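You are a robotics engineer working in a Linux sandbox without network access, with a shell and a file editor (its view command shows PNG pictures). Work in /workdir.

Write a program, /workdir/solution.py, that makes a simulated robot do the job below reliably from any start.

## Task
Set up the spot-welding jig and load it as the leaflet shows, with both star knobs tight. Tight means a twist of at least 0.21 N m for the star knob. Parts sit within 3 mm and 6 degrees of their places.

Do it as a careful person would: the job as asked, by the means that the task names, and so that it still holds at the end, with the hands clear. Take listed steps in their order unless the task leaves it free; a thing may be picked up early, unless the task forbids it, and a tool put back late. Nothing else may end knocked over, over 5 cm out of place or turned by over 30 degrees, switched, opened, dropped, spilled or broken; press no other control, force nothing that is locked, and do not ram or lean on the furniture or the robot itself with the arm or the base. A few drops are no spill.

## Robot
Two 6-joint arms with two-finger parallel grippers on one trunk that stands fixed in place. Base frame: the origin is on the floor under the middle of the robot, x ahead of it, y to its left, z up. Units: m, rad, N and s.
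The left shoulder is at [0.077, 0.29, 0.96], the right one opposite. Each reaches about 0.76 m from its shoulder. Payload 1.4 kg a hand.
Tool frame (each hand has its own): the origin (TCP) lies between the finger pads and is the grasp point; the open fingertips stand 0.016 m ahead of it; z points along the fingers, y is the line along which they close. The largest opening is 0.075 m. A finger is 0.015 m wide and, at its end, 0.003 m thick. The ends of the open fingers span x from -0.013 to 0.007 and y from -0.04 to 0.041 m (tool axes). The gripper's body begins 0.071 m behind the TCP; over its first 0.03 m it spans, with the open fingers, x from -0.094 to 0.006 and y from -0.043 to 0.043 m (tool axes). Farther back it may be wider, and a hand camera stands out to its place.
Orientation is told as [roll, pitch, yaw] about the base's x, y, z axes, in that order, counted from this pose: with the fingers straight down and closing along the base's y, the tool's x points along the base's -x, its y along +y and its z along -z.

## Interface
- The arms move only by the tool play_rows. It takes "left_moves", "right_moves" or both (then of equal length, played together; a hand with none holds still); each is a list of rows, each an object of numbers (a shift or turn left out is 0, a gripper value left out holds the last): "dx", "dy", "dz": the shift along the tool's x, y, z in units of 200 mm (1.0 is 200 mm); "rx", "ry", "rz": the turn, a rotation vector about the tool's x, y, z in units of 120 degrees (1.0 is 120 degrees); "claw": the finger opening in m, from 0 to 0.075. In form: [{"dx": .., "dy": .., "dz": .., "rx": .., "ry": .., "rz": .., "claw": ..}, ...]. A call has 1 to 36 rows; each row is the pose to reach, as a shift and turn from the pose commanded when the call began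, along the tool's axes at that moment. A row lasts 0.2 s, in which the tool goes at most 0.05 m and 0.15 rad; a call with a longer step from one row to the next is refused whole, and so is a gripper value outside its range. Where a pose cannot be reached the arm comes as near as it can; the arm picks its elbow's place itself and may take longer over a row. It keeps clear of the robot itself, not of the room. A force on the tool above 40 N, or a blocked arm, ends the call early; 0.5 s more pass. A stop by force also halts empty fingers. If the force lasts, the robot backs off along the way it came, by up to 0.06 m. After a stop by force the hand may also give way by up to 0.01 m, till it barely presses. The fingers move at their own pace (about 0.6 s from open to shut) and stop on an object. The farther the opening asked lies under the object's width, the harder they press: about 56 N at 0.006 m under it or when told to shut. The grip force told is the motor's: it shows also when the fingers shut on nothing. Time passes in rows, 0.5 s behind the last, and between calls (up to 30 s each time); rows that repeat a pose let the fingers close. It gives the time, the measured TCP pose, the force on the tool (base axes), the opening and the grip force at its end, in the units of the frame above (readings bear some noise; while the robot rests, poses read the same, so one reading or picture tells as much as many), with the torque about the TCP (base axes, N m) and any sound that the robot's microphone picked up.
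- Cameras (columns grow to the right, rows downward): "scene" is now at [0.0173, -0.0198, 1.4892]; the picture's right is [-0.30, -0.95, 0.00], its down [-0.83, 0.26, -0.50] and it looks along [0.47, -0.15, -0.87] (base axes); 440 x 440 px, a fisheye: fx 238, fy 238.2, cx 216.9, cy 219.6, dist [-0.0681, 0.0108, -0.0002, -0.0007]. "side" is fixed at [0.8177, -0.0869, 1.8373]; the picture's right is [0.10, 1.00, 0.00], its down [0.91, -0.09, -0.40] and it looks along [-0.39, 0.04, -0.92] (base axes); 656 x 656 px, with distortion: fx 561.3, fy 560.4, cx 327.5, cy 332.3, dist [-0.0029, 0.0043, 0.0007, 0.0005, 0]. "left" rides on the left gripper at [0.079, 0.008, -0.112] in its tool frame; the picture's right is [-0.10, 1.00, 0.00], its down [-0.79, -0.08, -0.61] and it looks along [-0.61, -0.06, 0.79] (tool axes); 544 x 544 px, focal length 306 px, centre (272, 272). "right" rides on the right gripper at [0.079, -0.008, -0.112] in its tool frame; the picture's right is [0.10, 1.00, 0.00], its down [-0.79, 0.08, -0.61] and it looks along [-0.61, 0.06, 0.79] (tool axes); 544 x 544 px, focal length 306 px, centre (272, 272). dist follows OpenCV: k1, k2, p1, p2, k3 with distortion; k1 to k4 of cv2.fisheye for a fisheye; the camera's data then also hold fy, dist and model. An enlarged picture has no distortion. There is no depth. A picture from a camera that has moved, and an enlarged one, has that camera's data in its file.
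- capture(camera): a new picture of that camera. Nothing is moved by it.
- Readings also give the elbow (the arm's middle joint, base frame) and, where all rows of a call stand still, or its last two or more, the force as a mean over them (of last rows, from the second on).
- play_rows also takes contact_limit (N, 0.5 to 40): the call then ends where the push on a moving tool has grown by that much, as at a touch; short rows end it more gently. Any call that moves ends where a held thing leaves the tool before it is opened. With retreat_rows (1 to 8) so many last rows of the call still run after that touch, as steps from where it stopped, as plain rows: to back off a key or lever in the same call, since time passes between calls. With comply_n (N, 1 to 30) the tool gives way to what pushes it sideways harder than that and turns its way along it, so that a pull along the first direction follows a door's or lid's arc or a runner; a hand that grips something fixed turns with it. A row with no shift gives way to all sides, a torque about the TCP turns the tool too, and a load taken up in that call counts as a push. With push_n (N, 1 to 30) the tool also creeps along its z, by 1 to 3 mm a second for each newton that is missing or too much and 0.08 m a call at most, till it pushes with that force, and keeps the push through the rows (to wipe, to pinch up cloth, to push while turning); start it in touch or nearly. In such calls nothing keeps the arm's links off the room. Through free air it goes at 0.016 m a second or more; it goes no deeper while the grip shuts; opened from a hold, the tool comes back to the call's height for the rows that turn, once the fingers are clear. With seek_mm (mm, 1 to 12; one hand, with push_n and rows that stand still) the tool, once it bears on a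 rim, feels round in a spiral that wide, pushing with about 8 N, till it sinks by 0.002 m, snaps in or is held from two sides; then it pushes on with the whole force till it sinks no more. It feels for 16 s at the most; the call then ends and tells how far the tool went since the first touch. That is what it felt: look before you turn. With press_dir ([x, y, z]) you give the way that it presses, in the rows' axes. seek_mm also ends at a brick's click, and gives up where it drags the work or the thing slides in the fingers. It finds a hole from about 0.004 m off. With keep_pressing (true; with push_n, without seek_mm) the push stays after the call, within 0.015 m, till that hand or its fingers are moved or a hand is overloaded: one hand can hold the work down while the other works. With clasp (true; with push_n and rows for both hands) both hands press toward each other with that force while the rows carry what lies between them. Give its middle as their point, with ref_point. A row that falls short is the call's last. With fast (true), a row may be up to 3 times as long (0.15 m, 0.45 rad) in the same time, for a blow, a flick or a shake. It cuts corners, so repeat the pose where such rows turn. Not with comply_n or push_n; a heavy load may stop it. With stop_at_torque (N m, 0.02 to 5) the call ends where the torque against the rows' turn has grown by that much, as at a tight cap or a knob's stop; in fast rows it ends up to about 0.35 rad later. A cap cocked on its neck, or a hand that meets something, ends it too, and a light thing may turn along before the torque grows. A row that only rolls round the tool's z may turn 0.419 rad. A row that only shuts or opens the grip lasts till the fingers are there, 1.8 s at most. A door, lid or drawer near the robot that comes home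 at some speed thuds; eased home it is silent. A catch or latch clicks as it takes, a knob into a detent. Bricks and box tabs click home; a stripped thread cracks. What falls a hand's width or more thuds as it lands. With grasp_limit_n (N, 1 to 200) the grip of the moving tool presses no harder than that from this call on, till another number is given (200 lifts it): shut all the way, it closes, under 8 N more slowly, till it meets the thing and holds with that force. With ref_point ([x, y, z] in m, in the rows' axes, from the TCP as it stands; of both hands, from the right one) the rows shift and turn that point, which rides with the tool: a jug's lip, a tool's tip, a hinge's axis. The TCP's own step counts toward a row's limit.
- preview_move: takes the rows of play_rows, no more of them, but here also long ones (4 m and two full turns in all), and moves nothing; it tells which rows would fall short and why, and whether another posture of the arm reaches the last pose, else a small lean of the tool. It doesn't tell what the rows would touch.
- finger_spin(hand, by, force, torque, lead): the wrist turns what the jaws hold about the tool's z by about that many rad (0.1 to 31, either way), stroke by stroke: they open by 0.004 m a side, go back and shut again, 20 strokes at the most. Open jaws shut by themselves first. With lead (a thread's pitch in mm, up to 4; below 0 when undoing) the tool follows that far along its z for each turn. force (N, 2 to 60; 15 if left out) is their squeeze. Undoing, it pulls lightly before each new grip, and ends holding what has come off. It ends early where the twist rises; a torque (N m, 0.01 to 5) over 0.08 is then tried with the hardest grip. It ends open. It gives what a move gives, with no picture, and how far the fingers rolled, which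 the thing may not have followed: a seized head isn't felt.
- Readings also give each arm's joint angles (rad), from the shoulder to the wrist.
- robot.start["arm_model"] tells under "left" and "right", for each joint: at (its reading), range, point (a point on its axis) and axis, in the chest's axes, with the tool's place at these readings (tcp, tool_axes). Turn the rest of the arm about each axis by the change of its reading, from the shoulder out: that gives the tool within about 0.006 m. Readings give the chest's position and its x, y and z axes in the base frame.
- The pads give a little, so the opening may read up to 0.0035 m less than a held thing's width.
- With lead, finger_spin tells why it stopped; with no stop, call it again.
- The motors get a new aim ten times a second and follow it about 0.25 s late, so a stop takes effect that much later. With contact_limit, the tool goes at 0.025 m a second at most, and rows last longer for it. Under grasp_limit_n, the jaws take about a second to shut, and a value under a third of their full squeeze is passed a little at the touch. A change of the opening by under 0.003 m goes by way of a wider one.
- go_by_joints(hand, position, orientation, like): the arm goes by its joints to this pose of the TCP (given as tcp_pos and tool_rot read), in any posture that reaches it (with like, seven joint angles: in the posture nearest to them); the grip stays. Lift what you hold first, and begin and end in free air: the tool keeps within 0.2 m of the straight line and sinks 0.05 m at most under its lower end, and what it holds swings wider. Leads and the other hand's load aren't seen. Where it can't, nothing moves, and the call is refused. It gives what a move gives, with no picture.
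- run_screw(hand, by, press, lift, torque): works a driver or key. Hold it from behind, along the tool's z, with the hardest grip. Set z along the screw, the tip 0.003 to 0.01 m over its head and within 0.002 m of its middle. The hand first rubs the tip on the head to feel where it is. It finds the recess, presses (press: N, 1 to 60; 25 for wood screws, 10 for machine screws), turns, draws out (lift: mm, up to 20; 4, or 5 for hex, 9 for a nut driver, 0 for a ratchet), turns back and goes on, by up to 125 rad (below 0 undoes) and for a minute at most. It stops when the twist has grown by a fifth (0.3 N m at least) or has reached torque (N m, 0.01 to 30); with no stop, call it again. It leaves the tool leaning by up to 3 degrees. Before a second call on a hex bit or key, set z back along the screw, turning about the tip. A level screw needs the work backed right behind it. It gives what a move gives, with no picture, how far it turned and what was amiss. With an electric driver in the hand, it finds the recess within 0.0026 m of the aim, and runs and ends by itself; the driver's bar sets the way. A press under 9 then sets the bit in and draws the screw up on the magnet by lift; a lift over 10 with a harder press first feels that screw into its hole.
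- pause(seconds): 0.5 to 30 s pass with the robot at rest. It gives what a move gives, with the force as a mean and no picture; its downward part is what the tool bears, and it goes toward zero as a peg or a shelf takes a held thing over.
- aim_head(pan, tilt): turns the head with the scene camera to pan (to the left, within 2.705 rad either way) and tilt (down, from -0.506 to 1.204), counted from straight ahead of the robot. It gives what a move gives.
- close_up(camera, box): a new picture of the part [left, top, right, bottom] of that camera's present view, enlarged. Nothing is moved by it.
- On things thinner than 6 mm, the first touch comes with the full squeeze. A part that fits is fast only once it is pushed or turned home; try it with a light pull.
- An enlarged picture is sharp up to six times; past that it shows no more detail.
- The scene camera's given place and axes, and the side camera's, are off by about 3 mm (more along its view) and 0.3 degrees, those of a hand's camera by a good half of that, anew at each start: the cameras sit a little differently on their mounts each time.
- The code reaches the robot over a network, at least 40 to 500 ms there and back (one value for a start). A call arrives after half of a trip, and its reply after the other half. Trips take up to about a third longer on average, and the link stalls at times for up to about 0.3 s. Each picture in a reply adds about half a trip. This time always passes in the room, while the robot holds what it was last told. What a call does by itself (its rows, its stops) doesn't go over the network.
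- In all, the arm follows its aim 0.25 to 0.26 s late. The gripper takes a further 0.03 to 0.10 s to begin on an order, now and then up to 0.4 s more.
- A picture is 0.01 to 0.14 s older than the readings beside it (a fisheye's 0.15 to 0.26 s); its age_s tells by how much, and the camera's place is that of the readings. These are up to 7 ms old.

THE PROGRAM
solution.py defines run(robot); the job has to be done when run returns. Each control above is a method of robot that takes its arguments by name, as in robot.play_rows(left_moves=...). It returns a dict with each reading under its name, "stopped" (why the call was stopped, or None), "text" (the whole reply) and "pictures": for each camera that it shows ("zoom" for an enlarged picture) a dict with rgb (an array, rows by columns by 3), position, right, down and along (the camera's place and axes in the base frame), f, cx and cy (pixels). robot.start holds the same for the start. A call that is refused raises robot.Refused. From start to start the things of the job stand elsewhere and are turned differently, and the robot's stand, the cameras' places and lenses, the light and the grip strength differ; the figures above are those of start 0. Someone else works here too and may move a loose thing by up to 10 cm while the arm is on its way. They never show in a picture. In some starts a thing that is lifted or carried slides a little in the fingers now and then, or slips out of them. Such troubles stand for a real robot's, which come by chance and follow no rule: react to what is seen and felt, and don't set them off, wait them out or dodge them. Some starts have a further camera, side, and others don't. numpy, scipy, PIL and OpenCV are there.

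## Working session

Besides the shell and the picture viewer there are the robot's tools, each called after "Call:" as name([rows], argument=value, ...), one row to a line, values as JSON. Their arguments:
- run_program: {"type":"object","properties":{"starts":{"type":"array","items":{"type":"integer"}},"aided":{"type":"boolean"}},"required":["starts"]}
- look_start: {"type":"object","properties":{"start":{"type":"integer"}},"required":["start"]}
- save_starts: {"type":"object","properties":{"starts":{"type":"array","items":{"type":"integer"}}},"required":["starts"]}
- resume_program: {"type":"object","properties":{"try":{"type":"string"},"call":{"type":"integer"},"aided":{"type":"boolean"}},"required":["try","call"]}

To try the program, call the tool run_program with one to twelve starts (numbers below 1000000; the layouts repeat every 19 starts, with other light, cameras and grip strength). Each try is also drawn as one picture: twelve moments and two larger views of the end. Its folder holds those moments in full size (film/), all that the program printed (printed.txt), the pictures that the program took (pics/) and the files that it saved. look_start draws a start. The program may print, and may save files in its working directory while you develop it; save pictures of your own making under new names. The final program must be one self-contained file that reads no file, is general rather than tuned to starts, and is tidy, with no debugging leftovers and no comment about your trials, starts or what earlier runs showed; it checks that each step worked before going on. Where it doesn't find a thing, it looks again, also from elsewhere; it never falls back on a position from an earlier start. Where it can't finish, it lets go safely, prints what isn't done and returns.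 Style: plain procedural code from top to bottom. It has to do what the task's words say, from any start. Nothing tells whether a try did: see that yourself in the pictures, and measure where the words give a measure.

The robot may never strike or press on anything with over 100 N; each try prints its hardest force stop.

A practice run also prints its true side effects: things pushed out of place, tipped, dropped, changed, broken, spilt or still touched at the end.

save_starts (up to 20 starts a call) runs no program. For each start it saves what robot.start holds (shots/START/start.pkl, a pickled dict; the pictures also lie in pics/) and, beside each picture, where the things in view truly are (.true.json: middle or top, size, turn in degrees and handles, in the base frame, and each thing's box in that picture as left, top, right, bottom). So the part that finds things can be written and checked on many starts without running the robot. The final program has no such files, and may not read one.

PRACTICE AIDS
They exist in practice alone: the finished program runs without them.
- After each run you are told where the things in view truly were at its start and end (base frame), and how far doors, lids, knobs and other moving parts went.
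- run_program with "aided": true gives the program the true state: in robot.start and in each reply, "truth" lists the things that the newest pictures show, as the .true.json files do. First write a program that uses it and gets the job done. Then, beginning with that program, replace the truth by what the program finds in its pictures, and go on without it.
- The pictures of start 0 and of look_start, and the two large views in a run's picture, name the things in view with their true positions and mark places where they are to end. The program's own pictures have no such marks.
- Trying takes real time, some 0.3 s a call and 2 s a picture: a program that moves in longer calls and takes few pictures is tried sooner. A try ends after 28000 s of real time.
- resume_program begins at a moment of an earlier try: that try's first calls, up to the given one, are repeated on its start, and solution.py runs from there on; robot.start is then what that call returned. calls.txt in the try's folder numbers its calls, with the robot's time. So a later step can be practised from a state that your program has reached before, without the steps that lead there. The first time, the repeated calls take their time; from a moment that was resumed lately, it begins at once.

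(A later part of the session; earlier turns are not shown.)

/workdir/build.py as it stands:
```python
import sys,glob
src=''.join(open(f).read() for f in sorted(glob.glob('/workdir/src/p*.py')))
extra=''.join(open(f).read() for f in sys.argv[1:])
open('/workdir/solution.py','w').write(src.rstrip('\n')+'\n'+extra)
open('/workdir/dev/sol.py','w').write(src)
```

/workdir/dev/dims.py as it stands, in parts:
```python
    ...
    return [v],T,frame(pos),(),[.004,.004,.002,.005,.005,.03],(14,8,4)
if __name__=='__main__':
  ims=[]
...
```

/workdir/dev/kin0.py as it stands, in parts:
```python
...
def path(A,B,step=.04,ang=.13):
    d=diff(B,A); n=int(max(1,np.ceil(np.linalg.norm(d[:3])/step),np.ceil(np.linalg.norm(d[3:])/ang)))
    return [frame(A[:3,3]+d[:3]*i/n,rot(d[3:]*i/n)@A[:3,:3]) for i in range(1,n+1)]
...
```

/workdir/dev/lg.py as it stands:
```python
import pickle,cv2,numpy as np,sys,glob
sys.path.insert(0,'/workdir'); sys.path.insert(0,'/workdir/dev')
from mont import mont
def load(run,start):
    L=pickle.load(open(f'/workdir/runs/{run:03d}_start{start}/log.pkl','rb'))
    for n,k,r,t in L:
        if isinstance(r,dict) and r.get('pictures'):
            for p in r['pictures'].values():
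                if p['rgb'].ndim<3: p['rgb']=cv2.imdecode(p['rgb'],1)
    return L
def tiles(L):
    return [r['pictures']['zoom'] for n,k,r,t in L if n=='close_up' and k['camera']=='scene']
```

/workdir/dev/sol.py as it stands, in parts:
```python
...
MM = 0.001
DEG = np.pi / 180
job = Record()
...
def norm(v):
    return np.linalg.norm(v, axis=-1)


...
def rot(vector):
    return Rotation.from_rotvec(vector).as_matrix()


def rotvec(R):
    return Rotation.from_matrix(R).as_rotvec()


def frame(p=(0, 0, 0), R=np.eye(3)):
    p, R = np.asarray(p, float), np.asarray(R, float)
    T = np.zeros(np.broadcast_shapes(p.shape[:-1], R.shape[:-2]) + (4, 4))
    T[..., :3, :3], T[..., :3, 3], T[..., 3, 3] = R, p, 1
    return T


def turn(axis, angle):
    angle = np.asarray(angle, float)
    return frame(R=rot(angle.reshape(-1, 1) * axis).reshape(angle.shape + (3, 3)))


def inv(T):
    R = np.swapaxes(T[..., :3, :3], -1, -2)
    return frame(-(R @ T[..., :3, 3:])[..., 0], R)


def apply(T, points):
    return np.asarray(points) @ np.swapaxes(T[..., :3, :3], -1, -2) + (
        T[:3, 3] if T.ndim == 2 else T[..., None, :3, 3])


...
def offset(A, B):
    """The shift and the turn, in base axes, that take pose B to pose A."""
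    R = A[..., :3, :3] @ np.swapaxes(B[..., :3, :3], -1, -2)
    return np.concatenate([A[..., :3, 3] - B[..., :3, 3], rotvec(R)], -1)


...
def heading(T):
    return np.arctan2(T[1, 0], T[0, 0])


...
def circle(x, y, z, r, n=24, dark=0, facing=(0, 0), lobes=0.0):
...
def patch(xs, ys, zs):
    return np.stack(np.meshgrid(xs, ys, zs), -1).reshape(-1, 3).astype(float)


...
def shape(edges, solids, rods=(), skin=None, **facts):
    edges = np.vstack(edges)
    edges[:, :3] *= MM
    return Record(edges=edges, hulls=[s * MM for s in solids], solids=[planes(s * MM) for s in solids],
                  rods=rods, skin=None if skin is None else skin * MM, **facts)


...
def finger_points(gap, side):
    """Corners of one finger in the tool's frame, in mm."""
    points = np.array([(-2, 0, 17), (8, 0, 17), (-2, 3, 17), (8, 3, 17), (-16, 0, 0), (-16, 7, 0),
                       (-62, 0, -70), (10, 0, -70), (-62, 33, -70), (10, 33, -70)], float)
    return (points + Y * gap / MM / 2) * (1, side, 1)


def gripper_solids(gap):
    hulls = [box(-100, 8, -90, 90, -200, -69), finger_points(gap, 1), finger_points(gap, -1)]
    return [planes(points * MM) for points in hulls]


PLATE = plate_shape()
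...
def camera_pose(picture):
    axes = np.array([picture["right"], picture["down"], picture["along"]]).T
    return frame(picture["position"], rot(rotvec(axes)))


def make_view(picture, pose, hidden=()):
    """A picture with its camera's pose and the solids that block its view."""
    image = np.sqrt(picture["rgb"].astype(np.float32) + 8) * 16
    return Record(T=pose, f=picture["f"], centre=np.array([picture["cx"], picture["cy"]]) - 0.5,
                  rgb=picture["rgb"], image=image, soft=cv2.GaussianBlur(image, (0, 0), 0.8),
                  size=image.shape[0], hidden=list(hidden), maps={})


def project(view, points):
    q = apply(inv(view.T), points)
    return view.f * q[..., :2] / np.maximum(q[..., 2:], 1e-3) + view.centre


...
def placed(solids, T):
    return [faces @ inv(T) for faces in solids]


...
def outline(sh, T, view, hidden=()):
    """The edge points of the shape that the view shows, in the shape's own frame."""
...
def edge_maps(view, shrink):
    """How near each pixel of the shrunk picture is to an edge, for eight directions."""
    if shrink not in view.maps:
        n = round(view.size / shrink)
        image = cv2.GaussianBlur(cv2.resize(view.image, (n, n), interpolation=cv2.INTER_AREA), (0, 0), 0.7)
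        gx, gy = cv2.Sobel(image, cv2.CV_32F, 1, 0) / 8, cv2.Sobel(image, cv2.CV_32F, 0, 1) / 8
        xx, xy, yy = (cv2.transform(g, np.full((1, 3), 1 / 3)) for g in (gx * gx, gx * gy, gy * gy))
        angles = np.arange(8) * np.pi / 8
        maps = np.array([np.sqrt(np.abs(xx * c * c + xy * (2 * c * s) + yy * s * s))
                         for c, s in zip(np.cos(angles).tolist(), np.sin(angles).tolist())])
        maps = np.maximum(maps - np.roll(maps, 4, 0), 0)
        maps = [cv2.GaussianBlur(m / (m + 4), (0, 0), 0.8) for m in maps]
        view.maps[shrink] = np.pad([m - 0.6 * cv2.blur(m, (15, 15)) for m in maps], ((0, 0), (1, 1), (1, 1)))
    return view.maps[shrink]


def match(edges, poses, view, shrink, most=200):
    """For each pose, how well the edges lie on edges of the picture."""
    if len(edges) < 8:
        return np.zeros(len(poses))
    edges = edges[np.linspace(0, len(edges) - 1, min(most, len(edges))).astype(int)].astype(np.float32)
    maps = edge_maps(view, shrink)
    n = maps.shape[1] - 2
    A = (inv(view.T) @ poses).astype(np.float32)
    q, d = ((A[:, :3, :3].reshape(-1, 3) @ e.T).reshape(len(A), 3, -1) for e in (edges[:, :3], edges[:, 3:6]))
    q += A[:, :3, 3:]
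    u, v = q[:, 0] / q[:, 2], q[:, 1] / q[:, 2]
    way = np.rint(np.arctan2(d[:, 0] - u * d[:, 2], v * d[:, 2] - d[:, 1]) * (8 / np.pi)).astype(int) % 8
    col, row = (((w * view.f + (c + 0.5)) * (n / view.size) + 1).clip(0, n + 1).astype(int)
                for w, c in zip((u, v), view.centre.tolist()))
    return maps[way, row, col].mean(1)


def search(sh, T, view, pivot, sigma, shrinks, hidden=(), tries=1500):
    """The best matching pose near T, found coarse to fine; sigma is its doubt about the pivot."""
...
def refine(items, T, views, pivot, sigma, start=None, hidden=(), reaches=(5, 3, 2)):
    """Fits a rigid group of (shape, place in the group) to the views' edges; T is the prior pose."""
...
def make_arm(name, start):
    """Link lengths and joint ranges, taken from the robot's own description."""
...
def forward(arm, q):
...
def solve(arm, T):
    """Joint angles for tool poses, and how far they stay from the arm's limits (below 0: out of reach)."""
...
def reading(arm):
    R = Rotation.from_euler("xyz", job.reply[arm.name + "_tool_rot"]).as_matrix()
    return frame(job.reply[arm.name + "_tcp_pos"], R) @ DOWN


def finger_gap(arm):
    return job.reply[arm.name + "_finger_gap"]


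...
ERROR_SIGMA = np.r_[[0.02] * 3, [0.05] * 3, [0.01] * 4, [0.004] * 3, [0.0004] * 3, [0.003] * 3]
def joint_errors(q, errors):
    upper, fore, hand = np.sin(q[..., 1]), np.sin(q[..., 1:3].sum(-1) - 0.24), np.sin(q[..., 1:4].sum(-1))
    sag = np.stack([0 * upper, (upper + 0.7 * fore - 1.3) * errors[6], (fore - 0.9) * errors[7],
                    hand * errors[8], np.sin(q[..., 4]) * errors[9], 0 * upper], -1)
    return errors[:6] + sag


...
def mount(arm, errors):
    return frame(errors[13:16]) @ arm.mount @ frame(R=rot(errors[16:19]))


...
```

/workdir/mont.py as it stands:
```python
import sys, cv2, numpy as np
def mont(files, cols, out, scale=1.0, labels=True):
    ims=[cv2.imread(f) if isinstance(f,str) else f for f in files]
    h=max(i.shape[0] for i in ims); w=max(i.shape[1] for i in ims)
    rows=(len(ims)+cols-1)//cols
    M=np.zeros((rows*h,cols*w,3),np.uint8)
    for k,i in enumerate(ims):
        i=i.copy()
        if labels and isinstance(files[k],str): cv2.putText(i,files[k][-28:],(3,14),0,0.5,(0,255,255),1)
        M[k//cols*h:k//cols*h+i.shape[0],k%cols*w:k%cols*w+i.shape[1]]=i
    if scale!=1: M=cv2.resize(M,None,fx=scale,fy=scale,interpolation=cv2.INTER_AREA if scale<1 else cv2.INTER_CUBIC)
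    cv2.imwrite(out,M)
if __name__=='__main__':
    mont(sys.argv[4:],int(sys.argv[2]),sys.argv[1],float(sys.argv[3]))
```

Call:
run_program(starts=[1,2], aided=true)

```text
start 1: the program ran to its end; ended at 256 s after 105 calls; force stops 0; side effects: none; picture: runs/008_start1/film.png
truly, at the start (base frame, m): locating post middle [0.389, 0.551, 0.768], turned 159.0 degrees; locating post middle [0.606, 0.186, 0.768], turned -63.0 degrees; locating post middle [0.43, 0.634, 0.768], turned -83.0 degrees; locating post middle [0.689, 0.44, 0.768], turned 109.0 degrees; rest post middle [0.518, 0.392, 0.761], turned 62.0 degrees; rest post middle [0.297, 0.211, 0.761], turned 168.0 degrees; backing post middle [0.287, 0.565, 0.761], turned -13.0 degrees; backing post middle [0.331, 0.397, 0.761], turned -86.0 degrees; ribbed panel middle [0.387, -0.246, 0.75], turned 92.0 degrees; steel channel middle [0.652, 0.009, 0.751], turned 2.0 degrees; clamp strap middle [0.31, 0.314, 0.746], turned -24.0 degrees; steel channel middle [0.532, -0.142, 0.751], turned 23.0 degrees; clamp strap middle [0.318, 0.106, 0.746], turned 113.0 degrees; star knob middle [0.546, 0.583, 0.749], turned 17.0 degrees; star knob middle [0.285, 0.461, 0.749], turned 115.0 degrees; blue post holder middle [0.44, 0.475, 0.749], turned -90.0 degrees
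truly, at the end (base frame, m): locating post middle [0.389, 0.551, 0.768], turned 159.0 degrees; locating post middle [0.606, 0.186, 0.768], turned -63.0 degrees; locating post middle [0.43, 0.634, 0.768], turned -83.0 degrees; locating post middle [0.689, 0.44, 0.768], turned 109.0 degrees; rest post middle [0.518, 0.392, 0.761], turned 62.0 degrees; rest post middle [0.297, 0.211, 0.761], turned 168.0 degrees; backing post middle [0.287, 0.565, 0.761], turned -13.0 degrees; backing post middle [0.331, 0.397, 0.761], turned -86.0 degrees; ribbed panel middle [0.387, -0.246, 0.75], turned 92.0 degrees; steel channel middle [0.652, 0.009, 0.751], turned 2.0 degrees; clamp strap middle [0.31, 0.314, 0.746], turned -24.0 degrees; steel channel middle [0.532, -0.142, 0.751], turned 23.0 degrees; clamp strap middle [0.318, 0.106, 0.746], turned 113.0 degrees; star knob middle [0.546, 0.583, 0.749], turned 17.0 degrees; star knob middle [0.285, 0.461, 0.749], turned 115.0 degrees; blue post holder middle [0.44, 0.475, 0.749], turned -90.0 degrees
('uni', 0) [-0.69 -0.56 -1.35 -0.75  0.64 -3.96] [0.32 0.47 0.44 2.37 1.78 1.49]
('uni', 1) [ 0.31  0.09  0.38 -0.41  0.2   0.84] [0.55 0.59 0.72 2.94 3.68 2.11]
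('uni', 2) [-0.36  0.02 -0.3   1.25  1.37 -1.11] [0.9  0.4  1.25 2.67 4.16 2.24]
('uni', 'lag') [ 2.84 12.39  2.72  2.92  5.    3.01] [0.71 2.36 3.51 3.92 2.   2.33]
('uni', 0.004) [-0.11 -0.39  0.21  0.68  1.27 -1.81] [0.48 0.3  0.85 2.01 1.86 1.65]
('uni', 0.016) [-0.21 -0.39  0.45  0.62  1.56 -2.23] [0.59 0.41 1.31 1.43 3.21 1.68]
('uni', 'pause') [-0.38 -0.42  0.19  0.73  2.24 -2.27] [0.62 0.4  1.35 2.04 3.67 1.58]
('slow', 0) [-1.26 -0.51 -2.67  0.99  4.58 -3.1 ] [0.87 0.36 1.44 2.14 4.4  2.13]
('slow', 1) [ 0.18 -0.56  0.54 -1.42 -2.15 -0.42] [0.92 0.48 1.47 3.21 5.59 2.9 ]
('slow', 2) [-0.02  0.19 -0.38 -0.48  1.44  0.93] [0.71 0.6  1.08 2.48 3.03 2.13]
('slow', 'lag') [ 2.22 10.5   0.75  1.44  4.6   5.55] [1.06 3.2  3.77 3.32 1.69 1.91]
('slow', 0.004) [-0.15 -0.2  -0.36 -0.54  2.85 -2.65] [0.62 0.33 1.76 2.21 2.82 2.51]
('slow', 0.016) [ 0.37 -0.38  1.36 -0.74 -0.23 -3.61] [0.86 0.37 1.48 1.6  6.26 2.06]
('slow', 'pause') [ 0.23 -0.43  1.15 -0.49  0.53 -3.95] [0.87 0.36 1.47 1.64 6.62 2.86]

start 2: the program ran to its end; ended at 233 s after 105 calls; force stops 0; side effects: none; picture: runs/008_start2/film.png
truly, at the start (base frame, m): locating post middle [0.269, 0.36, 0.768], turned -90.0 degrees; locating post middle [0.382, 0.636, 0.768], turned -178.0 degrees; locating post middle [0.335, 0.383, 0.768], turned 10.0 degrees; locating post middle [0.645, 0.566, 0.768], turned 38.0 degrees; rest post middle [0.306, 0.202, 0.761], turned 44.0 degrees; rest post middle [0.621, 0.38, 0.761], turned 162.0 degrees; backing post middle [0.295, 0.544, 0.761], turned -14.0 degrees; backing post middle [0.289, 0.487, 0.761], turned 63.0 degrees; ribbed panel middle [0.377, -0.132, 0.75], turned -103.0 degrees; steel channel middle [0.615, 0.123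, 0.751], turned -162.0 degrees; clamp strap middle [0.317, 0.288, 0.746], turned -82.0 degrees; steel channel middle [0.613, -0.108, 0.751], turned -139.0 degrees; clamp strap middle [0.294, 0.094, 0.746], turned 98.0 degrees; star knob middle [0.611, 0.489, 0.749], turned -55.0 degrees; star knob middle [0.511, 0.671, 0.749], turned -179.0 degrees; blue post holder middle [0.44, 0.475, 0.749], turned -90.0 degrees
truly, at the end (base frame, m): locating post middle [0.269, 0.36, 0.768], turned -90.0 degrees; locating post middle [0.382, 0.636, 0.768], turned -178.0 degrees; locating post middle [0.335, 0.383, 0.768], turned 10.0 degrees; locating post middle [0.645, 0.566, 0.768], turned 38.0 degrees; rest post middle [0.306, 0.202, 0.761], turned 44.0 degrees; rest post middle [0.621, 0.38, 0.761], turned 162.0 degrees; backing post middle [0.295, 0.544, 0.761], turned -14.0 degrees; backing post middle [0.289, 0.487, 0.761], turned 63.0 degrees; ribbed panel middle [0.377, -0.132, 0.75], turned -103.0 degrees; steel channel middle [0.615, 0.123, 0.751], turned -162.0 degrees; clamp strap middle [0.317, 0.288, 0.746], turned -82.0 degrees; steel channel middle [0.613, -0.108, 0.751], turned -139.0 degrees; clamp strap middle [0.294, 0.094, 0.746], turned 98.0 degrees; star knob middle [0.611, 0.489, 0.749], turned -55.0 degrees; star knob middle [0.511, 0.671, 0.749], turned -179.0 degrees; leaflet middle [0.779, 0.302, 0.873], turned -87.0 degrees
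('uni', 0) [-0.58 -0.3  -1.54 -0.53  0.35 -3.12] [0.79 0.51 1.1  2.66 3.81 2.36]
('uni', 1) [-0.07 -0.34  0.08  0.62  0.92  1.31] [1.33 0.71 2.48 2.4  6.88 3.38]
('uni', 2) [ 0.16 -0.09  0.46 -0.24 -0.71 -1.42] [0.91 0.78 2.79 3.29 5.43 3.06]
('uni', 'lag') [ 2.15 11.28  4.06  2.19  5.64  4.5 ] [1.19 1.97 5.46 4.03 2.77 1.5 ]
('uni', 0.004) [-0.94 -0.19 -0.49 -0.17  3.92 -2.8 ] [0.85 0.44 2.22 2.7  4.36 2.33]
('uni', 0.016) [-0.45 -0.46  0.44 -0.93  1.63 -3.26] [0.72 0.64 2.15 3.02 3.92 2.82]
('uni', 'pause') [-0.57 -0.48  0.28 -0.74  2.19 -3.32] [0.72 0.62 2.09 2.65 3.29 2.57]
('slow', 0) [-0.97 -0.65 -1.8   0.55  2.9  -1.94] [0.51 0.71 0.79 2.47 3.11 2.24]
('slow', 1) [ 0.03 -0.2  -0.12 -0.79 -1.01 -1.98] [0.82 1.17 1.12 3.7  4.35 2.24]
('slow', 2) [-0.27  0.44 -0.74  1.06  2.63  0.81] [0.5  0.68 0.76 2.63 2.18 3.3 ]
('slow', 'lag') [ 2.6  10.61  0.69  1.45  4.33  4.45] [0.98 1.74 2.51 1.87 2.17 2.47]
('slow', 0.004) [-0.14 -0.51  0.64 -1.52  1.51 -2.15] [0.6  0.3  1.32 1.24 2.39 2.77]
('slow', 0.016) [ 0.44 -0.72  1.94 -2.41 -1.01 -2.48] [0.69 0.29 1.04 1.8  2.36 2.1 ]
('slow', 'pause') [ 0.24 -0.73  1.71 -2.61 -0.14 -2.37] [0.59 0.28 0.97 1.01 2.44 1.93]
```

```bash
cd /workdir && python3 - <<'EOF'
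import sys; sys.path.insert(0,'/workdir/dev')
from lg import *
L=load(7,4)
sc=[r['pictures']['scene'] for n,k,r,t in L if n=='capture' and k['camera']=='scene'][0]
K=np.array([[sc['f'],0,sc['cx']],[0,sc['fy'],sc['cy']],[0,0,1]]);D=np.array(sc['dist'])
for n,k,r,t in L:
    if n=='close_up' and k['camera']=='scene':
        z=r['pictures']['zoom']; b=k['box']
        P=np.array([[b[0],b[1]],[b[2],b[1]],[b[0],b[3]],[b[2],b[3]],[b[0],(b[1]+b[3])/2],[b[2],(b[1]+b[3])/2],[(b[0]+b[2])/2,b[1]],[(b[0]+b[2])/2,b[3]]],float)
        U=cv2.fisheye.undistortPoints(P[:,None],K,D)[:,0]
        print(b,'got',np.round([-z['cx']/z['f'],-z['cy']/z['f'],(440-z['cx'])/z['f'],(440-z['cy'])/z['f']],3),'corner bb',np.round(np.r_[U[:4].min(0),U[:4].max(0)],3),'mid',np.round([U[4,0],U[6,1],U[5,0],U[7,1]],3), z['rgb'].mean().round(1))
print(r.keys() if isinstance(r,dict) else '')
import time
print([ (n,round(t-L[i][3],1)) for i,(n,k,r,t) in enumerate(L[1:40]) if n!='note'])
EOF
```

```text
[272, 186, 388, 302] got [ 0.238 -0.229  0.992  0.525] corner bb [ 0.239 -0.183  0.991  0.477] mid [ 0.238 -0.157  0.927  0.404] 119.5
[194, 184, 310, 300] got [-0.101 -0.161  0.44   0.38 ] corner bb [-0.101 -0.161  0.44   0.379] mid [-0.097 -0.152  0.419  0.357] 136.8
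[108, 180, 224, 296] got [-0.526 -0.186  0.031  0.371] corner bb [-0.526 -0.184  0.031  0.369] mid [-0.502 -0.171  0.03   0.341] 121.9
[36, 174, 152, 290] got [-1.068 -0.316 -0.281  0.471] corner bb [-1.068 -0.26  -0.286  0.415] mid [-1.012 -0.219 -0.281  0.347] 134.7
[260, 128, 376, 244] got [ 0.185 -0.551  0.898  0.162] corner bb [ 0.184 -0.517  0.898  0.127] mid [ 0.185 -0.445  0.833  0.111] 143.6
[192, 123, 308, 239] got [-0.113 -0.466  0.44   0.087] corner bb [-0.113 -0.466  0.44   0.087] mid [-0.106 -0.439  0.412  0.082] 156.1
[118, 120, 234, 236] got [-0.486 -0.489  0.078  0.075] corner bb [-0.486 -0.489  0.078  0.074] mid [-0.453 -0.456  0.073  0.07 ] 141.9
[54, 120, 170, 236] got [-0.948 -0.62  -0.2    0.127] corner bb [-0.948 -0.579 -0.201  0.086] mid [-0.868 -0.494 -0.203  0.075] 150.7
dict_keys(['stopped', 'text', 'time', 'left_tcp_pos', 'left_tool_rot', 'left_force', 'left_wrist_torque', 'left_finger_gap', 'left_finger_force', 'left_joint angles', 'left_elbow', 'right_tcp_pos', 'right_tool_rot', 'right_force', 'right_wrist_torque', 'right_finger_gap', 'right_finger_force', 'right_joint angles', 'right_elbow', "right joints allow a turn about the tool's z of", 'chest position', 'chest axes', 'head pan, tilt', 'truth', 'pictures'])
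[('play_rows', 1.9), ('play_rows', 2.3), ('aim_head', 1.5), ('capture', 1.7), ('close_up', 1.5), ('close_up', 1.6), ('close_up', 1.6), ('close_up', 1.5), ('close_up', 1.4), ('close_up', 1.5), ('close_up', 1.9), ('close_up', 1.8), ('play_rows', 4.0), ('capture', 1.4), ('play_rows', 2.7), ('capture', 1.3), ('play_rows', 3.2), ('capture', 1.7), ('play_rows', 2.6), ('capture', 1.3), ('close_up', 1.1), ('play_rows', 4.5), ('capture', 1.5), ('close_up', 1.0)]
```

```bash
cd /workdir && python3 - <<'EOF'
import re
p='src/p3_vision.py'; s=open(p).read()
s=s.replace("""size=image.shape[0], hidden=list(hidden), maps={})""","""size=np.array(image.shape[1::-1]), hidden=list(hidden), maps={})""")
s=s.replace("""        n = round(view.size / shrink)
        image = cv2.GaussianBlur(cv2.resize(view.image, (n, n), interpolation=cv2.INTER_AREA), (0, 0), 0.7)
""","""        size = np.rint(view.size / shrink).astype(int).tolist()
        image = cv2.GaussianBlur(cv2.resize(view.image, size, interpolation=cv2.INTER_AREA), (0, 0), 0.7)
""")
s=s.replace("""    n = maps.shape[1] - 2
""","")
s=s.replace("""    col, row = (((w * view.f + (c + 0.5)) * (n / view.size) + 1).clip(0, n + 1).astype(int)
                for w, c in zip((u, v), view.centre.tolist()))
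""","""    col, row = (((w * view.f + (c + 0.5)) * ((n - 2) / size) + 1).clip(0, n - 1).astype(int)
                for w, c, n, size in zip((u, v), view.centre.tolist(), maps.shape[:0:-1], view.size.tolist()))
""")
open(p,'w').write(s)
EOF
python3 build.py
cat > dev/tt.py <<'EOF'
import sys,time; sys.path.insert(0,'/workdir/dev')
from lg import *
import sol
from sol import *
np.set_printoptions(precision=2,suppress=True,linewidth=170)
S12=[1,2,4,6,7,10,11,14,17,18,9,5]
def pano(L,F=710):
    wide=np.zeros((440,1760,3),np.uint8); T=tiles(L)
    for t in [T[i] for i in (0,3,4,7,5,6,1,2)]:
        s=F/t['f']; M=np.array([[s,0,880-s*t['cx']+.5*(s-1)],[0,s,220-s*t['cy']+.5*(s-1)]])
        m=cv2.warpAffine(np.ones((440,440),np.uint8),M,(1760,440),flags=cv2.INTER_NEAREST); m=cv2.erode(m,np.ones((5,5)))>0
        wide[m]=cv2.warpAffine(t['rgb'],M,(1760,440),flags=cv2.INTER_CUBIC)[m]
    return {**t,'rgb':wide,'f':F,'cx':880,'cy':220}
def draw(view,items,scale=2,img=None,hidden=(),col=(0,255,0)):
    if img is None: img=cv2.resize(view.rgb[:,:,::-1],None,fx=scale,fy=scale,interpolation=cv2.INTER_CUBIC)
    for sh,T in items:
        e=outline(sh,T,view,hidden)
        if len(e):
            for p in (project(view,apply(T,e[:,:3]))+.5)*scale-.5: cv2.circle(img,(int(p[0]*16),int(p[1]*16)),8,col,-1,cv2.LINE_AA,4)
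    return img
KIND={'locating post':'gold','rest post':'black','backing post':'copper','ribbed panel':'panel','steel channel':'channel','clamp strap':'strap','star knob':'knob','blue post holder':'holder'}
EOF
cat > dev/t2.py <<'EOF'
from tt import *
def find_plate(view):
    xs,ys,yaws=np.arange(.3,.75,.008),np.arange(-.4,.4,.008),np.arange(-30,31,3)*DEG
    g=patch(xs,ys,yaws); poses=frame(np.c_[g[:,:2],np.full(len(g),.758)])@turn(Z,g[:,2])
    e=PLATE.edges[PLATE.edges[:,2]==0]
    sc=np.concatenate([match(e,p,view,4,100) for p in np.array_split(poses,30)])
    res=[]
    for k in range(4):
        i=sc.argmax(); T=poses[i]; s0=sc[i]; sc[norm(g[:,:2]-g[i,:2])<.03]=-1
        T,s=search(PLATE,T,view,T,np.array([.005,.005,.004,0,0,.03]),(3,2,1))
        res.append((s,s0,T))
    print([(round(float(s),2),round(float(s0),2)) for s,s0,T in res],end=' ')
    T=max(res,key=lambda r:r[0])[2]
    return refine([(PLATE,np.eye(4))],T,[view],T,np.array([.01,.01,.01,.006,.006,.05]))
out={}
for s in S12:
    L=load(7,s); p=pano(L); v=make_view(p,camera_pose(p)); t=time.time()
    f=find_plate(v)
    print(s,f.T[:3,3]*1000,rotvec(f.T[:3,:3])/DEG,round(f.share,2),f.count,np.sqrt(np.diag(np.linalg.inv(f.info)))*np.r_[[1000]*3,[57]*3],round(time.time()-t,1))
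    out[s]=f.T
    if s==4: cv2.imwrite('/workdir/v/a.png',draw(v,[(PLATE,f.T)],1))
pickle.dump(out,open('/workdir/dev/plates.pkl','wb'))
EOF
cd dev && OMP_NUM_THREADS=1 python3 t2.py
```

```text
[(0.62, 0.38), (0.38, 0.32), (0.37, 0.29), (0.25, 0.27)] 1 [456.9  204.35 759.51] [ 0.24 -0.03  0.18] 0.99 1096 [0.46 0.19 0.76 0.19 0.19 0.11] 0.7
[(0.58, 0.38), (0.35, 0.29), (0.34, 0.25), (0.27, 0.23)] 2 [465.15 205.19 758.95] [ 0.09 -0.19 -0.06] 0.98 1096 [0.48 0.19 0.78 0.19 0.19 0.12] 0.6
[(0.6, 0.39), (0.36, 0.29), (0.37, 0.28), (0.27, 0.25)] 4 [455.34  51.81 754.92] [0.13 0.31 0.01] 0.98 1098 [0.34 0.1  0.57 0.21 0.19 0.12] 0.6
[(0.58, 0.33), (0.35, 0.27), (0.34, 0.25), (0.28, 0.23)] 6 [509.91 147.1  760.77] [-0.02 -0.15 -0.08] 0.98 1105 [0.47 0.14 0.7  0.2  0.18 0.13] 0.7
[(0.62, 0.41), (0.38, 0.32), (0.38, 0.28), (0.29, 0.27)] 7 [463.73 206.08 768.18] [ 0.3  -0.19 -0.08] 0.99 1096 [0.47 0.19 0.75 0.19 0.18 0.11] 0.6
[(0.62, 0.39), (0.38, 0.33), (0.37, 0.32), (0.3, 0.27)] 10 [460.05 204.42 757.88] [0.05 0.01 0.09] 0.99 1096 [0.47 0.19 0.77 0.19 0.19 0.11] 0.6
[(0.59, 0.37), (0.37, 0.28), (0.36, 0.27), (0.28, 0.23)] 11 [456.37  -2.35 755.49] [-0.27  0.03  0.1 ] 0.99 1096 [0.33 0.09 0.55 0.21 0.19 0.12] 0.6
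[(0.61, 0.4), (0.37, 0.28), (0.39, 0.27), (0.29, 0.24)] 14 [ 510.02 -149.62  758.78] [-0.15  0.11  0.03] 0.98 1104 [0.47 0.14 0.69 0.2  0.18 0.13] 0.7
[(0.58, 0.39), (0.35, 0.29), (0.37, 0.29), (0.27, 0.25)] 17 [561.5    3.7  751.54] [0.01 0.05 0.39] 0.99 1096 [0.43 0.1  0.58 0.2  0.18 0.14] 0.6
[(0.63, 0.38), (0.38, 0.32), (0.38, 0.31), (0.3, 0.25)] 18 [457.88 196.02 758.36] [-0.12  0.05 -0.03] 0.99 1096 [0.46 0.18 0.76 0.19 0.19 0.11] 0.6
[(0.62, 0.45), (0.38, 0.34), (0.38, 0.3), (0.3, 0.27)] 9 [459.58 102.6  759.54] [ 0.08 -0.02  0.08] 0.99 1103 [0.37 0.11 0.61 0.2  0.19 0.12] 0.6
[(0.6, 0.35), (0.36, 0.28), (0.36, 0.28), (0.29, 0.24)] 5 [457.73 100.24 754.68] [-0.01  0.07 -0.05] 0.98 1103 [0.37 0.11 0.62 0.21 0.19 0.12] 0.6
```

```bash
cd /workdir/dev && cat > t3.py <<'EOF'
from tt import *
plates=pickle.load(open('plates.pkl','rb'))
out={}
for s in S12:
    L=load(7,s); P=plates[s]; P=frame(P[:3,3])@turn(Z,heading(P))
    job.reply=L[0][2]; arms={n:make_arm(n,L[0][2]) for n in('left','right')}
    S={'left':[],'right':[]}; t=time.time(); bad=0
    for i,(n,k,r,_) in enumerate(L):
        if isinstance(r,dict) and 'left_tcp_pos' in r: job.reply=r
        if n=='capture' and k['camera']!='scene':
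            a=arms[k['camera']]; pic=r['pictures'][a.name]; C=camera_pose(pic); R=reading(a)
            chk=offset(R@a.mount,C)
            v=make_view(pic,C,placed(gripper_solids(finger_gap(a)),R))
            piv=frame(apply(R,-a.tcp),R[:3,:3])
            T,sc=search(PLATE,P,v,piv,np.array([.008]*3+[.04]*3),(10,7,5,3,2),tries=2500)
            f=refine([(PLATE,np.eye(4))],P,[v],P,np.array([.05]*3+[.2]*3),start=T)
            S[a.name].append(dict(q=solve(a,R)[0],C=P@inv(f.T)@C,info=f.info,share=f.share,count=f.count,sc=sc,chk=chk,i=i))
            if f.share<.75: bad+=1; cv2.imwrite(f'/workdir/v/bad{s}_{i}.png',draw(v,[(PLATE,f.T)],1))
    print(s,round(time.time()-t),'bad',bad,np.array([x['share'] for h in S for x in S[h]]).round(2),flush=True)
    out[s]=(P,arms,S)
pickle.dump(out,open('sight.pkl','wb'))
EOF
rm -f ../v/bad*; OMP_NUM_THREADS=1 python3 t3.py
```

```text
1 3 bad 0 [0.95 0.96 0.92 0.98 0.94 0.9  0.9  0.9  0.91 0.93 0.95 0.89 0.92 0.82 0.94 0.86 0.95 0.85 0.88 0.9  0.9  0.86 0.85 0.94]
2 3 bad 3 [0.96 0.86 0.95 0.92 0.88 0.97 0.94 0.93 0.88 0.89 0.96 0.92 0.35 0.83 0.92 0.49 0.86 0.86 0.53 0.84 0.86 0.86 0.88 0.87]
4 3 bad 1 [0.98 0.95 0.88 0.94 0.94 0.92 0.95 0.97 0.94 0.91 0.86 0.94 0.4  0.94 0.91 0.95 0.97 0.9  0.97 0.97 0.96 0.99 0.91 0.94]
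6 3 bad 2 [0.96 0.95 0.96 0.95 0.93 0.96 0.98 0.91 0.98 0.9  0.97 0.91 0.91 0.83 0.88 0.4  0.9  0.96 0.95 0.9  0.93 0.47 0.89 0.98]
7 3 bad 1 [0.93 0.97 0.97 0.92 0.93 0.92 0.96 0.97 0.91 0.98 0.91 0.95 0.96 0.96 0.98 0.92 0.93 0.94 0.97 0.97 0.97 0.47 0.95 0.94]
10 3 bad 0 [0.93 0.97 0.97 0.93 0.98 0.96 0.96 0.95 0.93 0.95 0.94 0.97 0.96 0.98 0.94 0.94 0.98 0.97 0.97 0.96 0.86 0.97 0.98 0.81]
11 3 bad 1 [0.95 0.92 0.97 0.94 0.97 0.94 0.95 0.99 0.96 0.96 0.56 0.96 0.86 0.86 0.9  0.89 0.95 0.96 0.93 0.91 0.84 0.94 0.95 0.92]
14 3 bad 1 [0.94 0.98 0.92 0.94 0.96 0.95 0.93 0.95 0.91 0.96 0.95 0.96 0.89 0.83 0.96 0.95 0.97 0.99 0.91 0.43 0.95 0.91 0.87 0.89]
17 3 bad 2 [0.47 0.97 0.95 0.93 0.9  0.91 0.92 0.95 0.89 0.92 0.94 0.91 0.93 0.88 0.89 0.89 0.93 0.39 0.86 0.87 0.92 0.91 0.86 0.92]
18 3 bad 0 [0.91 0.93 0.86 0.93 0.87 0.86 0.87 0.84 0.9  0.88 0.86 0.88 0.92 0.84 0.95 0.9  0.96 0.87 0.88 0.92 0.93 0.89 0.87 0.96]
9 3 bad 0 [0.82 0.97 0.88 0.9  0.97 0.87 0.81 0.87 0.9  0.9  0.91 0.84 0.88 0.86 0.9  0.92 0.92 0.86 0.83 0.87 0.87 0.84 0.87 0.91]
5 3 bad 0 [0.96 0.88 0.97 0.87 0.96 0.94 0.88 0.86 0.95 0.92 0.94 0.94 0.98 0.97 0.93 0.98 0.94 0.94 0.96 0.88 0.93 0.99 0.97 0.88]
```

```bash
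cd /workdir/dev && cat > t4.py <<'EOF'
from tt import *
D=pickle.load(open('sight.pkl','rb'))
def cams(a,Q,e,model):
    return frame(e[10:13])@forward(a,Q+model(Q,e))@mount(a,e)
def m0(q,e): return joint_errors(q,e)
def m1(q,e):  # + scale errors
    return joint_errors(q,e)+(q-np.array([0,.3,1.5,1.4,0,0]))*e[19:25]
def m2(q,e):  # + sin/cos encoder errors
    return joint_errors(q,e)+np.sin(q)*e[19:25]+np.cos(q)*e[25:31]
def m3(q,e):
    return m2(q,e)+np.sin(2*q)*e[31:37]+np.cos(2*q)*e[37:43]
def fit(a,P,S,sig,model,noise=(.0005,.002)):
    Q=np.array([s['q'] for s in S]); C=np.array([s['C'] for s in S])
    W=[]
    for s in S:
        piv=frame(apply(s['C'],np.array([0,0,0.]))); 
        tcp=(s['C']@inv(a.mount))[:3,3]
        r=apply(inv(P),tcp); A=np.eye(6); A[:3,3:]=-np.cross(np.eye(3),r).T*1; A[:3,3:]=np.array([[0,r[2],-r[1]],[-r[2],0,r[0]],[r[1],-r[0],0]])
        B=np.kron(np.eye(2),P[:3,:3])@A
        cov=B@np.linalg.inv(s['info'])@B.T*.5+np.diag(np.repeat(noise,3)**2)
        W.append(np.linalg.inv(np.linalg.cholesky(cov)))
    W=np.array(W); M=inv(a.mount)
    def res(e): return np.r_[(W@offset(cams(a,Q,e,model)@M,C@M)[...,None]).ravel(),e/sig]
    e=np.zeros(len(sig))
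    for it in range(4):
        r=res(e); J=np.array([(res(e+d*1e-5)-r)/1e-5 for d in np.eye(len(e))]).T
        e=e-np.linalg.lstsq(J,r,rcond=None)[0]
    return e
if __name__=='__main__':
  base=ERROR_SIGMA.copy(); base[10:13]=.006
  nosag=base.copy(); nosag[6:10]=1e-6
  for name,sig,model in[('nosag',nosag,m0),('sag',base,m0),('scale',np.r_[base,[.005]*6],m1),('sincos',np.r_[base,[.005]*12],m2),('sin2',np.r_[base,[.004]*12,[.002]*12],m3)]:
    for N in(3,6,9):
        R=[];E=[]
        for s,(P,arms,SS) in D.items():
            for h,a in arms.items():
                S=[x for x in SS[h] if x['share']>.75]
                e=fit(a,P,S[:N],sig,model); E.append(e)
                for x in S[N:]: R.append(offset(cams(a,x['q'],e,model)@inv(a.mount),x['C']@inv(a.mount)))
        R=np.array(R)*np.r_[[1000]*3,[57.3]*3]
        print(name,N,R.std(0),np.abs(R).max(0))
    print('   params rms',np.sqrt((np.array(E)**2).mean(0))*1000); print('   mean',np.array(E).mean(0)*1000)
EOF
OMP_NUM_THREADS=1 python3 t4.py
```

```text
nosag 3 [1.39 1.38 1.47 0.25 0.23 0.18] [6.61 5.4  5.64 0.82 0.92 0.67]
nosag 6 [1.23 1.02 1.07 0.2  0.17 0.16] [5.31 2.69 3.96 0.6  0.73 0.43]
nosag 9 [1.3  0.93 1.06 0.17 0.16 0.16] [4.57 2.73 3.17 0.54 0.65 0.43]
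   params rms [ 7.95  8.17  8.32 48.21 19.57 36.6   0.    0.    0.    0.   11.23  3.43  4.91  0.81  0.48  0.62  2.01  3.74  2.95]
   mean [-0.88  6.31 -1.14  3.58  1.51  0.27  0.    0.    0.    0.   -1.12  1.43  0.67  0.12  0.12 -0.2  -0.17  0.43 -0.6 ]
sag 3 [1.38 1.38 1.57 0.25 0.26 0.19] [6.39 5.46 6.26 0.73 1.05 0.62]
sag 6 [1.12 1.01 1.13 0.2  0.17 0.17] [5.49 3.33 4.66 0.63 0.63 0.5 ]
sag 9 [1.16 0.88 1.07 0.19 0.17 0.16] [4.56 2.68 3.   0.61 0.69 0.46]
   params rms [ 7.96  5.58  7.47 47.59 19.71 36.78  5.02  6.54 10.88  5.58 10.88  3.69  4.9   0.72  0.45  0.39  2.    3.43  2.86]
   mean [-1.04  3.16 -2.38  7.14  1.57  0.63  3.98  1.93  7.67 -1.22 -0.74  1.72 -0.93  0.1   0.08 -0.14 -0.69  0.12 -0.52]
scale 3 [1.41 1.44 1.6  0.27 0.25 0.22] [6.89 5.82 5.62 0.94 0.93 0.94]
scale 6 [1.14 1.07 1.16 0.21 0.17 0.2 ] [5.86 3.75 4.59 0.67 0.58 0.77]
scale 9 [1.22 0.89 1.07 0.19 0.17 0.2 ] [5.24 2.81 3.32 0.6  0.69 0.85]
   params rms [ 8.11  5.52  6.29 47.14 19.84 36.74  4.17  4.53 10.61  4.37 10.75  3.6   4.39  0.67  0.45  0.35  2.06  3.35  2.75  3.67  1.91  3.79  2.02  1.18  1.9 ]
   mean [-0.45  2.53 -0.16  4.21  1.46  0.64  2.33  1.33  7.25 -0.55 -0.63  1.63 -0.54  0.12  0.07 -0.15 -0.24  0.13 -0.46  0.33  0.04 -1.57 -1.3  -0.12 -0.78]
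sincos 3 [1.39 1.44 1.62 0.26 0.25 0.21] [6.71 5.67 5.92 0.78 0.97 0.9 ]
sincos 6 [1.13 1.07 1.16 0.21 0.17 0.2 ] [5.85 3.52 4.54 0.65 0.57 0.77]
sincos 9 [1.2  0.91 1.08 0.18 0.17 0.2 ] [5.28 2.8  3.34 0.59 0.64 0.84]
   params rms [ 7.09  5.07  6.34 46.89 19.87 36.69  4.13  4.34 10.1   4.45 10.69  3.59  4.36  0.67  0.45  0.35  2.03  3.37  2.73  3.21  1.44  2.92  1.45  1.11  2.28  2.92  2.07  3.92
  1.76  2.38  2.88]
   mean [-0.85  2.17  0.16  4.87  0.05 -0.18  2.29  1.41  6.87 -0.51 -0.68  1.63 -0.46  0.11  0.08 -0.15 -0.21  0.1  -0.52  0.18  0.26 -0.62 -0.79 -0.13 -1.15  0.42  0.59  1.36
  0.64  1.53  1.02]
sin2 3 [1.39 1.45 1.65 0.26 0.25 0.2 ] [6.5  5.61 6.1  0.78 0.98 0.86]
sin2 6 [1.13 1.08 1.16 0.21 0.17 0.2 ] [5.86 3.48 4.46 0.64 0.63 0.71]
sin2 9 [1.18 0.92 1.09 0.19 0.17 0.2 ] [5.29 2.79 3.38 0.6  0.63 0.73]
   params rms [ 7.19  5.08  6.55 47.16 19.83 36.84  3.93  4.21  9.6   4.35 10.68  3.6   4.32  0.66  0.44  0.34  2.03  3.35  2.69  1.81  0.88  1.17  0.9   0.7   1.68  1.44  1.    2.38
  0.92  1.15  1.45  0.9   0.59  1.16  0.64  0.42  0.84  1.02  0.74  0.99  0.45  1.05  0.79]
   mean [-0.76  2.19  0.12  4.75  0.3   0.3   2.17  1.45  6.46 -0.53 -0.73  1.62 -0.41  0.11  0.08 -0.15 -0.22  0.06 -0.57  0.07  0.15 -0.34 -0.49 -0.09 -0.71  0.19  0.41  0.71
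  0.37  0.75  0.33  0.05  0.26  0.31 -0.08 -0.04 -0.56  0.19  0.23  0.31  0.22  0.68  0.38]
```

```bash
cd /workdir/dev && cat > t5.py <<'EOF'
from t4 import *
from plot import scat
sig=ERROR_SIGMA.copy(); sig[10:13]=.012
R=[];Q=[];G=[]
for s,(P,arms,SS) in D.items():
    for h,a in arms.items():
        S=[x for x in SS[h] if x['share']>.75]
        e=fit(a,P,S,sig,m0); print(s,h,(e*1000).round(0).astype(int))
        for x in S:
            T=frame(-e[10:13])@x['C']@inv(mount(a,e)); q=solve(a,T)[0]
            R.append(q-x['q']-joint_errors(x['q'],e)); Q.append(x['q'])
R=np.array(R)*1000;Q=np.array(Q)
print(R.std(0)); print(np.corrcoef(R.T))
pickle.dump((R,Q),open('res.pkl','wb'))
EOF
OMP_NUM_THREADS=1 python3 t5.py; sed -n 1,12p plot.py
```

```text
1 left [ 1  3 -8  6 14 61  2 -1 13 -3 -5  4  1  0  0 -1 -3  4 -2]
1 right [  2   0  -5   3 -19  -7   8   0   0  -2  -5   7  -2  -1   0   1   0   2   0]
2 left [  0   0   3  79  -5 -16   1  -4   9   7  24   6  -1   1   0  -1  -3   1   5]
2 right [ -7  12   4 -97   2 -15   8  17   8   3 -19   7   1  -1  -1   1   0  -8  -1]
4 left [-4  4 -8 86 32 -7  4  3 13  0 12 -1 -7  2  0 -1  2  1  3]
4 right [ -5   8 -15  83  -2  15  -3  27  22  -2  10   2  -8   0   0   0  -3   0  -3]
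6 left [ -4   4   2  40  -1 -37   3   4  15  -8  10  -2   3   1   0  -1  -1   0   5]
6 right [-20   0   8 -41  29  39   4   1   0   2 -12   2   4  -1   0   0   2   0  -4]
7 left [ -7   0  -4 -29  24   7   6  -1   6  -6  -5   4  10   1  -1   0  -2  -9   5]
7 right [ -4   0   2  23   4 -48   3   1   8  -1   9   5   9   0   0   0  -2  -3  -4]
10 left [ 13  -4   0 -11 -32 -51   0   5  24   5  -3   3   1   0   0  -1   0  -1   0]
10 right [ -6  10  -6  34  29  26   2   0  11 -12   8   1  -2   0   0   0   0  -2   2]
11 left [  6   9 -21 -56 -17  45   8  -3  15 -11 -24   2  -4   0   0   0   0   1  -2]
11 right [ -6   4  -8  -7   6 -10   5   8  13  -3  -8  -3  -4   0   1   0  -1   2  -3]
14 left [  1   5   0 -37  12  31   2   5  10  -5 -10   1   3   0   0   0  -3   5   3]
14 right [ -5  -5  -7  -5  11 -59   7  -2  15  -6  -4  -2  -3   2   0  -1   0   3   2]
17 left [ 16   5 -13  75 -12  37   8   0  11   7  13   1 -13  -1  -1   1   3   0   4]
17 right [ -5  -1   0 -40  24  61   8  11   3   0  -8   3  -7   0   0   0  -2   1  -2]
18 left [ 3 -2 -3 -5 -6  9  3  0 12  3 -4 -3 -1  0  0 -1  1 -3  0]
18 right [ 11  -4   2  14 -47  -8   8  -1  -2   4  -1   1  -2  -1   0   1   1   0  -2]
9 left [-1 -1 11 18 10 -1  8 -1  1  3  6  1  0 -1  0  0  1  1 -1]
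9 right [ -6   7   7 -33   4  26  -3   5   4  -8  -9   2   2   1   0  -1  -1  -2  -3]
5 left [  9   4  -5  69  -2 -83   8  15  16   0  13  -5  -9  -1   0   0  -1   4   0]
5 right [  1   8   4   2 -26   2   2  -3   4  -7  -3   3   0   0   1   0  -6   6  -8]
[2.58 3.62 6.85 5.7  3.28 3.35]
[[ 1.    0.05 -0.06  0.06 -0.79 -0.63]
 [ 0.05  1.   -0.78  0.64  0.01 -0.04]
 [-0.06 -0.78  1.   -0.94 -0.01  0.06]
 [ 0.06  0.64 -0.94  1.    0.02 -0.11]
 [-0.79  0.01 -0.01  0.02  1.    0.66]
 [-0.63 -0.04  0.06 -0.11  0.66  1.  ]]
import numpy as np, cv2
def scat(series,title='',w=300,h=260):
    im=np.full((h,w,3),255,np.uint8); A=np.vstack([np.c_[x,y] for x,y in series]); lo=A.min(0); hi=A.max(0); sp=hi-lo+1e-9
    f=lambda p:(int(10+(p[0]-lo[0])/sp[0]*(w-20)),int(h-10-(p[1]-lo[1])/sp[1]*(h-40)))
    cv2.line(im,f((lo[0],0)),f((hi[0],0)),(200,200,200)); cv2.line(im,f((0,lo[1])),f((0,hi[1])),(200,200,200))
    for (x,y),c in zip(series,[(255,0,0),(0,0,255),(0,150,0),(0,0,0),(200,0,200)]*9):
        for p in zip(x,y): cv2.circle(im,f(p),2,c,-1)
    cv2.putText(im,'%s x %.1f..%.1f y %.1f..%.1f'%(title,lo[0],hi[0],lo[1],hi[1]),(2,12),0,0.38,(0,0,0)); cv2.rectangle(im,(0,0),(w-1,h-1),(0,0,0))
    return im
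```

```bash
cd /workdir/dev && cat > t6.py <<'EOF'
import t4,copy
from t4 import *
def cams2(a,Q,e,model):
    b=copy.copy(a); b.links=tuple(np.array(a.links)+e[19:23]); b.tcp=a.tcp
    return frame(e[10:13])@frame(a.base)@frame(R=rot(np.r_[e[23:25],0]))@frame(-a.base)@forward(b,Q+model(Q,e))@mount(a,e)
t4.cams=cams2
base=ERROR_SIGMA.copy(); base[10:13]=.015,.006,.006; base[:3]=.01; base[13:16]=.0015; base[16:19]=.004
z=1e-7
nosag=base.copy(); nosag[6:10]=z
for name,sig in[('nosag',np.r_[nosag,[z]*6]),('sag',np.r_[base,[z]*6]),('links',np.r_[base,[.002]*4,z,z]),('tilt',np.r_[base,[z]*4,.005,.005])]:
    for N in(2,4,8):
        R=[];E=[]
        for s,(P,arms,SS) in D.items():
            for h,a in arms.items():
                S=[x for x in SS[h] if x['share']>.75]
                e=fit(a,P,S[:N],sig,m0,(.0004,.0015)); E.append(e)
                for x in S[N:]: R.append(offset(cams2(a,x['q'],e,m0)@inv(a.mount),x['C']@inv(a.mount)))
        R=np.array(R)*np.r_[[1000]*3,[57.3]*3]
        print(name,N,R.std(0),np.abs(R).max(0))
    print('   params rms',np.sqrt((np.array(E)**2).mean(0))*1000); print('   mean',np.array(E).mean(0)*1000)
EOF
OMP_NUM_THREADS=1 python3 t6.py
```

```text
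nosag 2 [1.51 1.39 1.67 0.29 0.21 0.19] [6.48 7.21 7.03 1.01 0.89 0.72]
nosag 4 [1.15 0.92 1.28 0.22 0.2  0.16] [5.47 2.55 5.25 0.7  1.07 0.56]
nosag 8 [1.14 0.9  1.11 0.19 0.17 0.16] [4.08 2.51 4.04 0.64 0.65 0.45]
   params rms [ 7.7   8.93  7.04 48.32 19.55 37.33  0.    0.    0.    0.   11.27  3.41  4.83  1.38  1.25  2.    1.98  3.06  2.65  0.    0.    0.    0.    0.    0.  ]
   mean [-0.71  6.67 -0.51  2.94  1.45  0.61  0.    0.    0.    0.   -0.58  1.34  0.3   0.07  0.28 -0.9  -0.27 -0.08 -0.36 -0.   -0.   -0.   -0.   -0.   -0.  ]
sag 2 [1.42 1.28 1.85 0.3  0.23 0.19] [5.51 6.   7.24 1.15 0.72 0.65]
sag 4 [1.06 0.94 1.39 0.23 0.23 0.17] [4.07 4.12 5.41 0.63 1.17 0.61]
sag 8 [0.97 0.84 1.08 0.21 0.19 0.16] [3.9  2.62 3.58 0.75 0.74 0.49]
   params rms [ 7.46  5.92  5.64 47.84 19.61 37.08  5.67 10.14  9.56  5.94 11.13  3.4   4.73  1.35  1.23  1.76  1.97  3.1   2.67  0.    0.    0.    0.    0.    0.  ]
   mean [-0.97  2.98 -0.59  5.61  1.59  0.9   4.33  3.95  7.73 -1.34  0.04  1.46 -1.33  0.01  0.2  -0.91 -1.   -0.38 -0.51 -0.   -0.   -0.    0.   -0.   -0.  ]
links 2 [1.53 1.3  1.85 0.29 0.23 0.19] [5.74 4.87 7.38 1.15 0.77 0.66]
links 4 [1.11 0.94 1.36 0.23 0.22 0.17] [4.36 3.61 5.54 0.62 1.16 0.6 ]
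links 8 [1.   0.84 1.11 0.21 0.19 0.16] [3.37 2.62 3.89 0.76 0.72 0.49]
   params rms [ 7.44  6.03  4.66 47.17 19.59 37.    5.43  7.72 10.35  5.96 11.05  3.7   4.16  1.33  1.22  2.    2.03  3.09  2.73  1.21  1.22  1.48  1.11  0.    0.  ]
   mean [-0.83  3.64 -0.29  4.4   1.61  0.76  3.86  2.36  8.22 -1.55  0.43  1.55 -0.82  0.05  0.21 -1.22 -1.09 -0.41 -0.54  0.05 -0.6  -0.57  0.11 -0.   -0.  ]
tilt 2 [1.39 1.24 1.5  0.28 0.21 0.18] [5.48 4.57 6.41 1.21 0.69 0.62]
tilt 4 [0.85 0.85 0.73 0.16 0.17 0.13] [2.72 2.79 2.8  0.44 0.88 0.44]
tilt 8 [0.82 0.79 0.5  0.13 0.12 0.1 ] [3.34 2.26 1.9  0.48 0.47 0.27]
   params rms [ 7.08  7.8   4.63 47.39 20.44 37.63  5.3   2.75  8.45  5.37 10.87  3.43  4.84  1.31  1.11  1.49  1.95  2.25  1.77  0.    0.    0.    0.    4.54 10.64]
   mean [-0.7   6.69 -0.4   6.54  2.36 -0.61  5.04  1.54  7.98 -4.26  0.47  1.37 -1.67 -0.11  0.14 -0.63 -0.74 -0.02 -0.15 -0.   -0.   -0.   -0.   -0.77 -9.39]
```

```bash
cd /workdir/dev && cat > t7.py <<'EOF'
from tt import *
def wire(img,v,pts,col,sc=1):
    h=ConvexHull(pts); eq=h.equations
    for i,s in enumerate(h.simplices):
        for k in range(3):
            j=h.neighbors[i][k]
            if j>i and abs(eq[i,:3]@eq[j,:3])<.9999:
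                a,b=pts[np.delete(s,k)]; P=(project(v,np.linspace(a,b,20))+.5)*sc-.5
                cv2.polylines(img,[(P*16).astype(np.int32)],False,col,1,cv2.LINE_AA,4)
if __name__=='__main__':
  L=load(7,4); ims=[]
  for i,(n,k,r,_) in enumerate(L):
    if isinstance(r,dict) and 'left_tcp_pos' in r: job.reply=r
    if n=='close_up' and k['camera']=='left':
        a=Record(name='left'); R=reading(a)
        for pic in(L[i-2][2]['pictures']['left'],r['pictures']['zoom']):
            v=make_view(pic,inv(R)@camera_pose(pic)); img=pic['rgb'][:,:,::-1].copy()
            for s in(-1,1): wire(img,v,finger_points(finger_gap(a),s)*MM,(0,255,0))
            ims.append(img)
  mont([ims[i] for i in(0,2,4,1,3,5)],3,'/workdir/v/a.png')
EOF
OMP_NUM_THREADS=1 python3 t7.py
```

```text
(no output)
```

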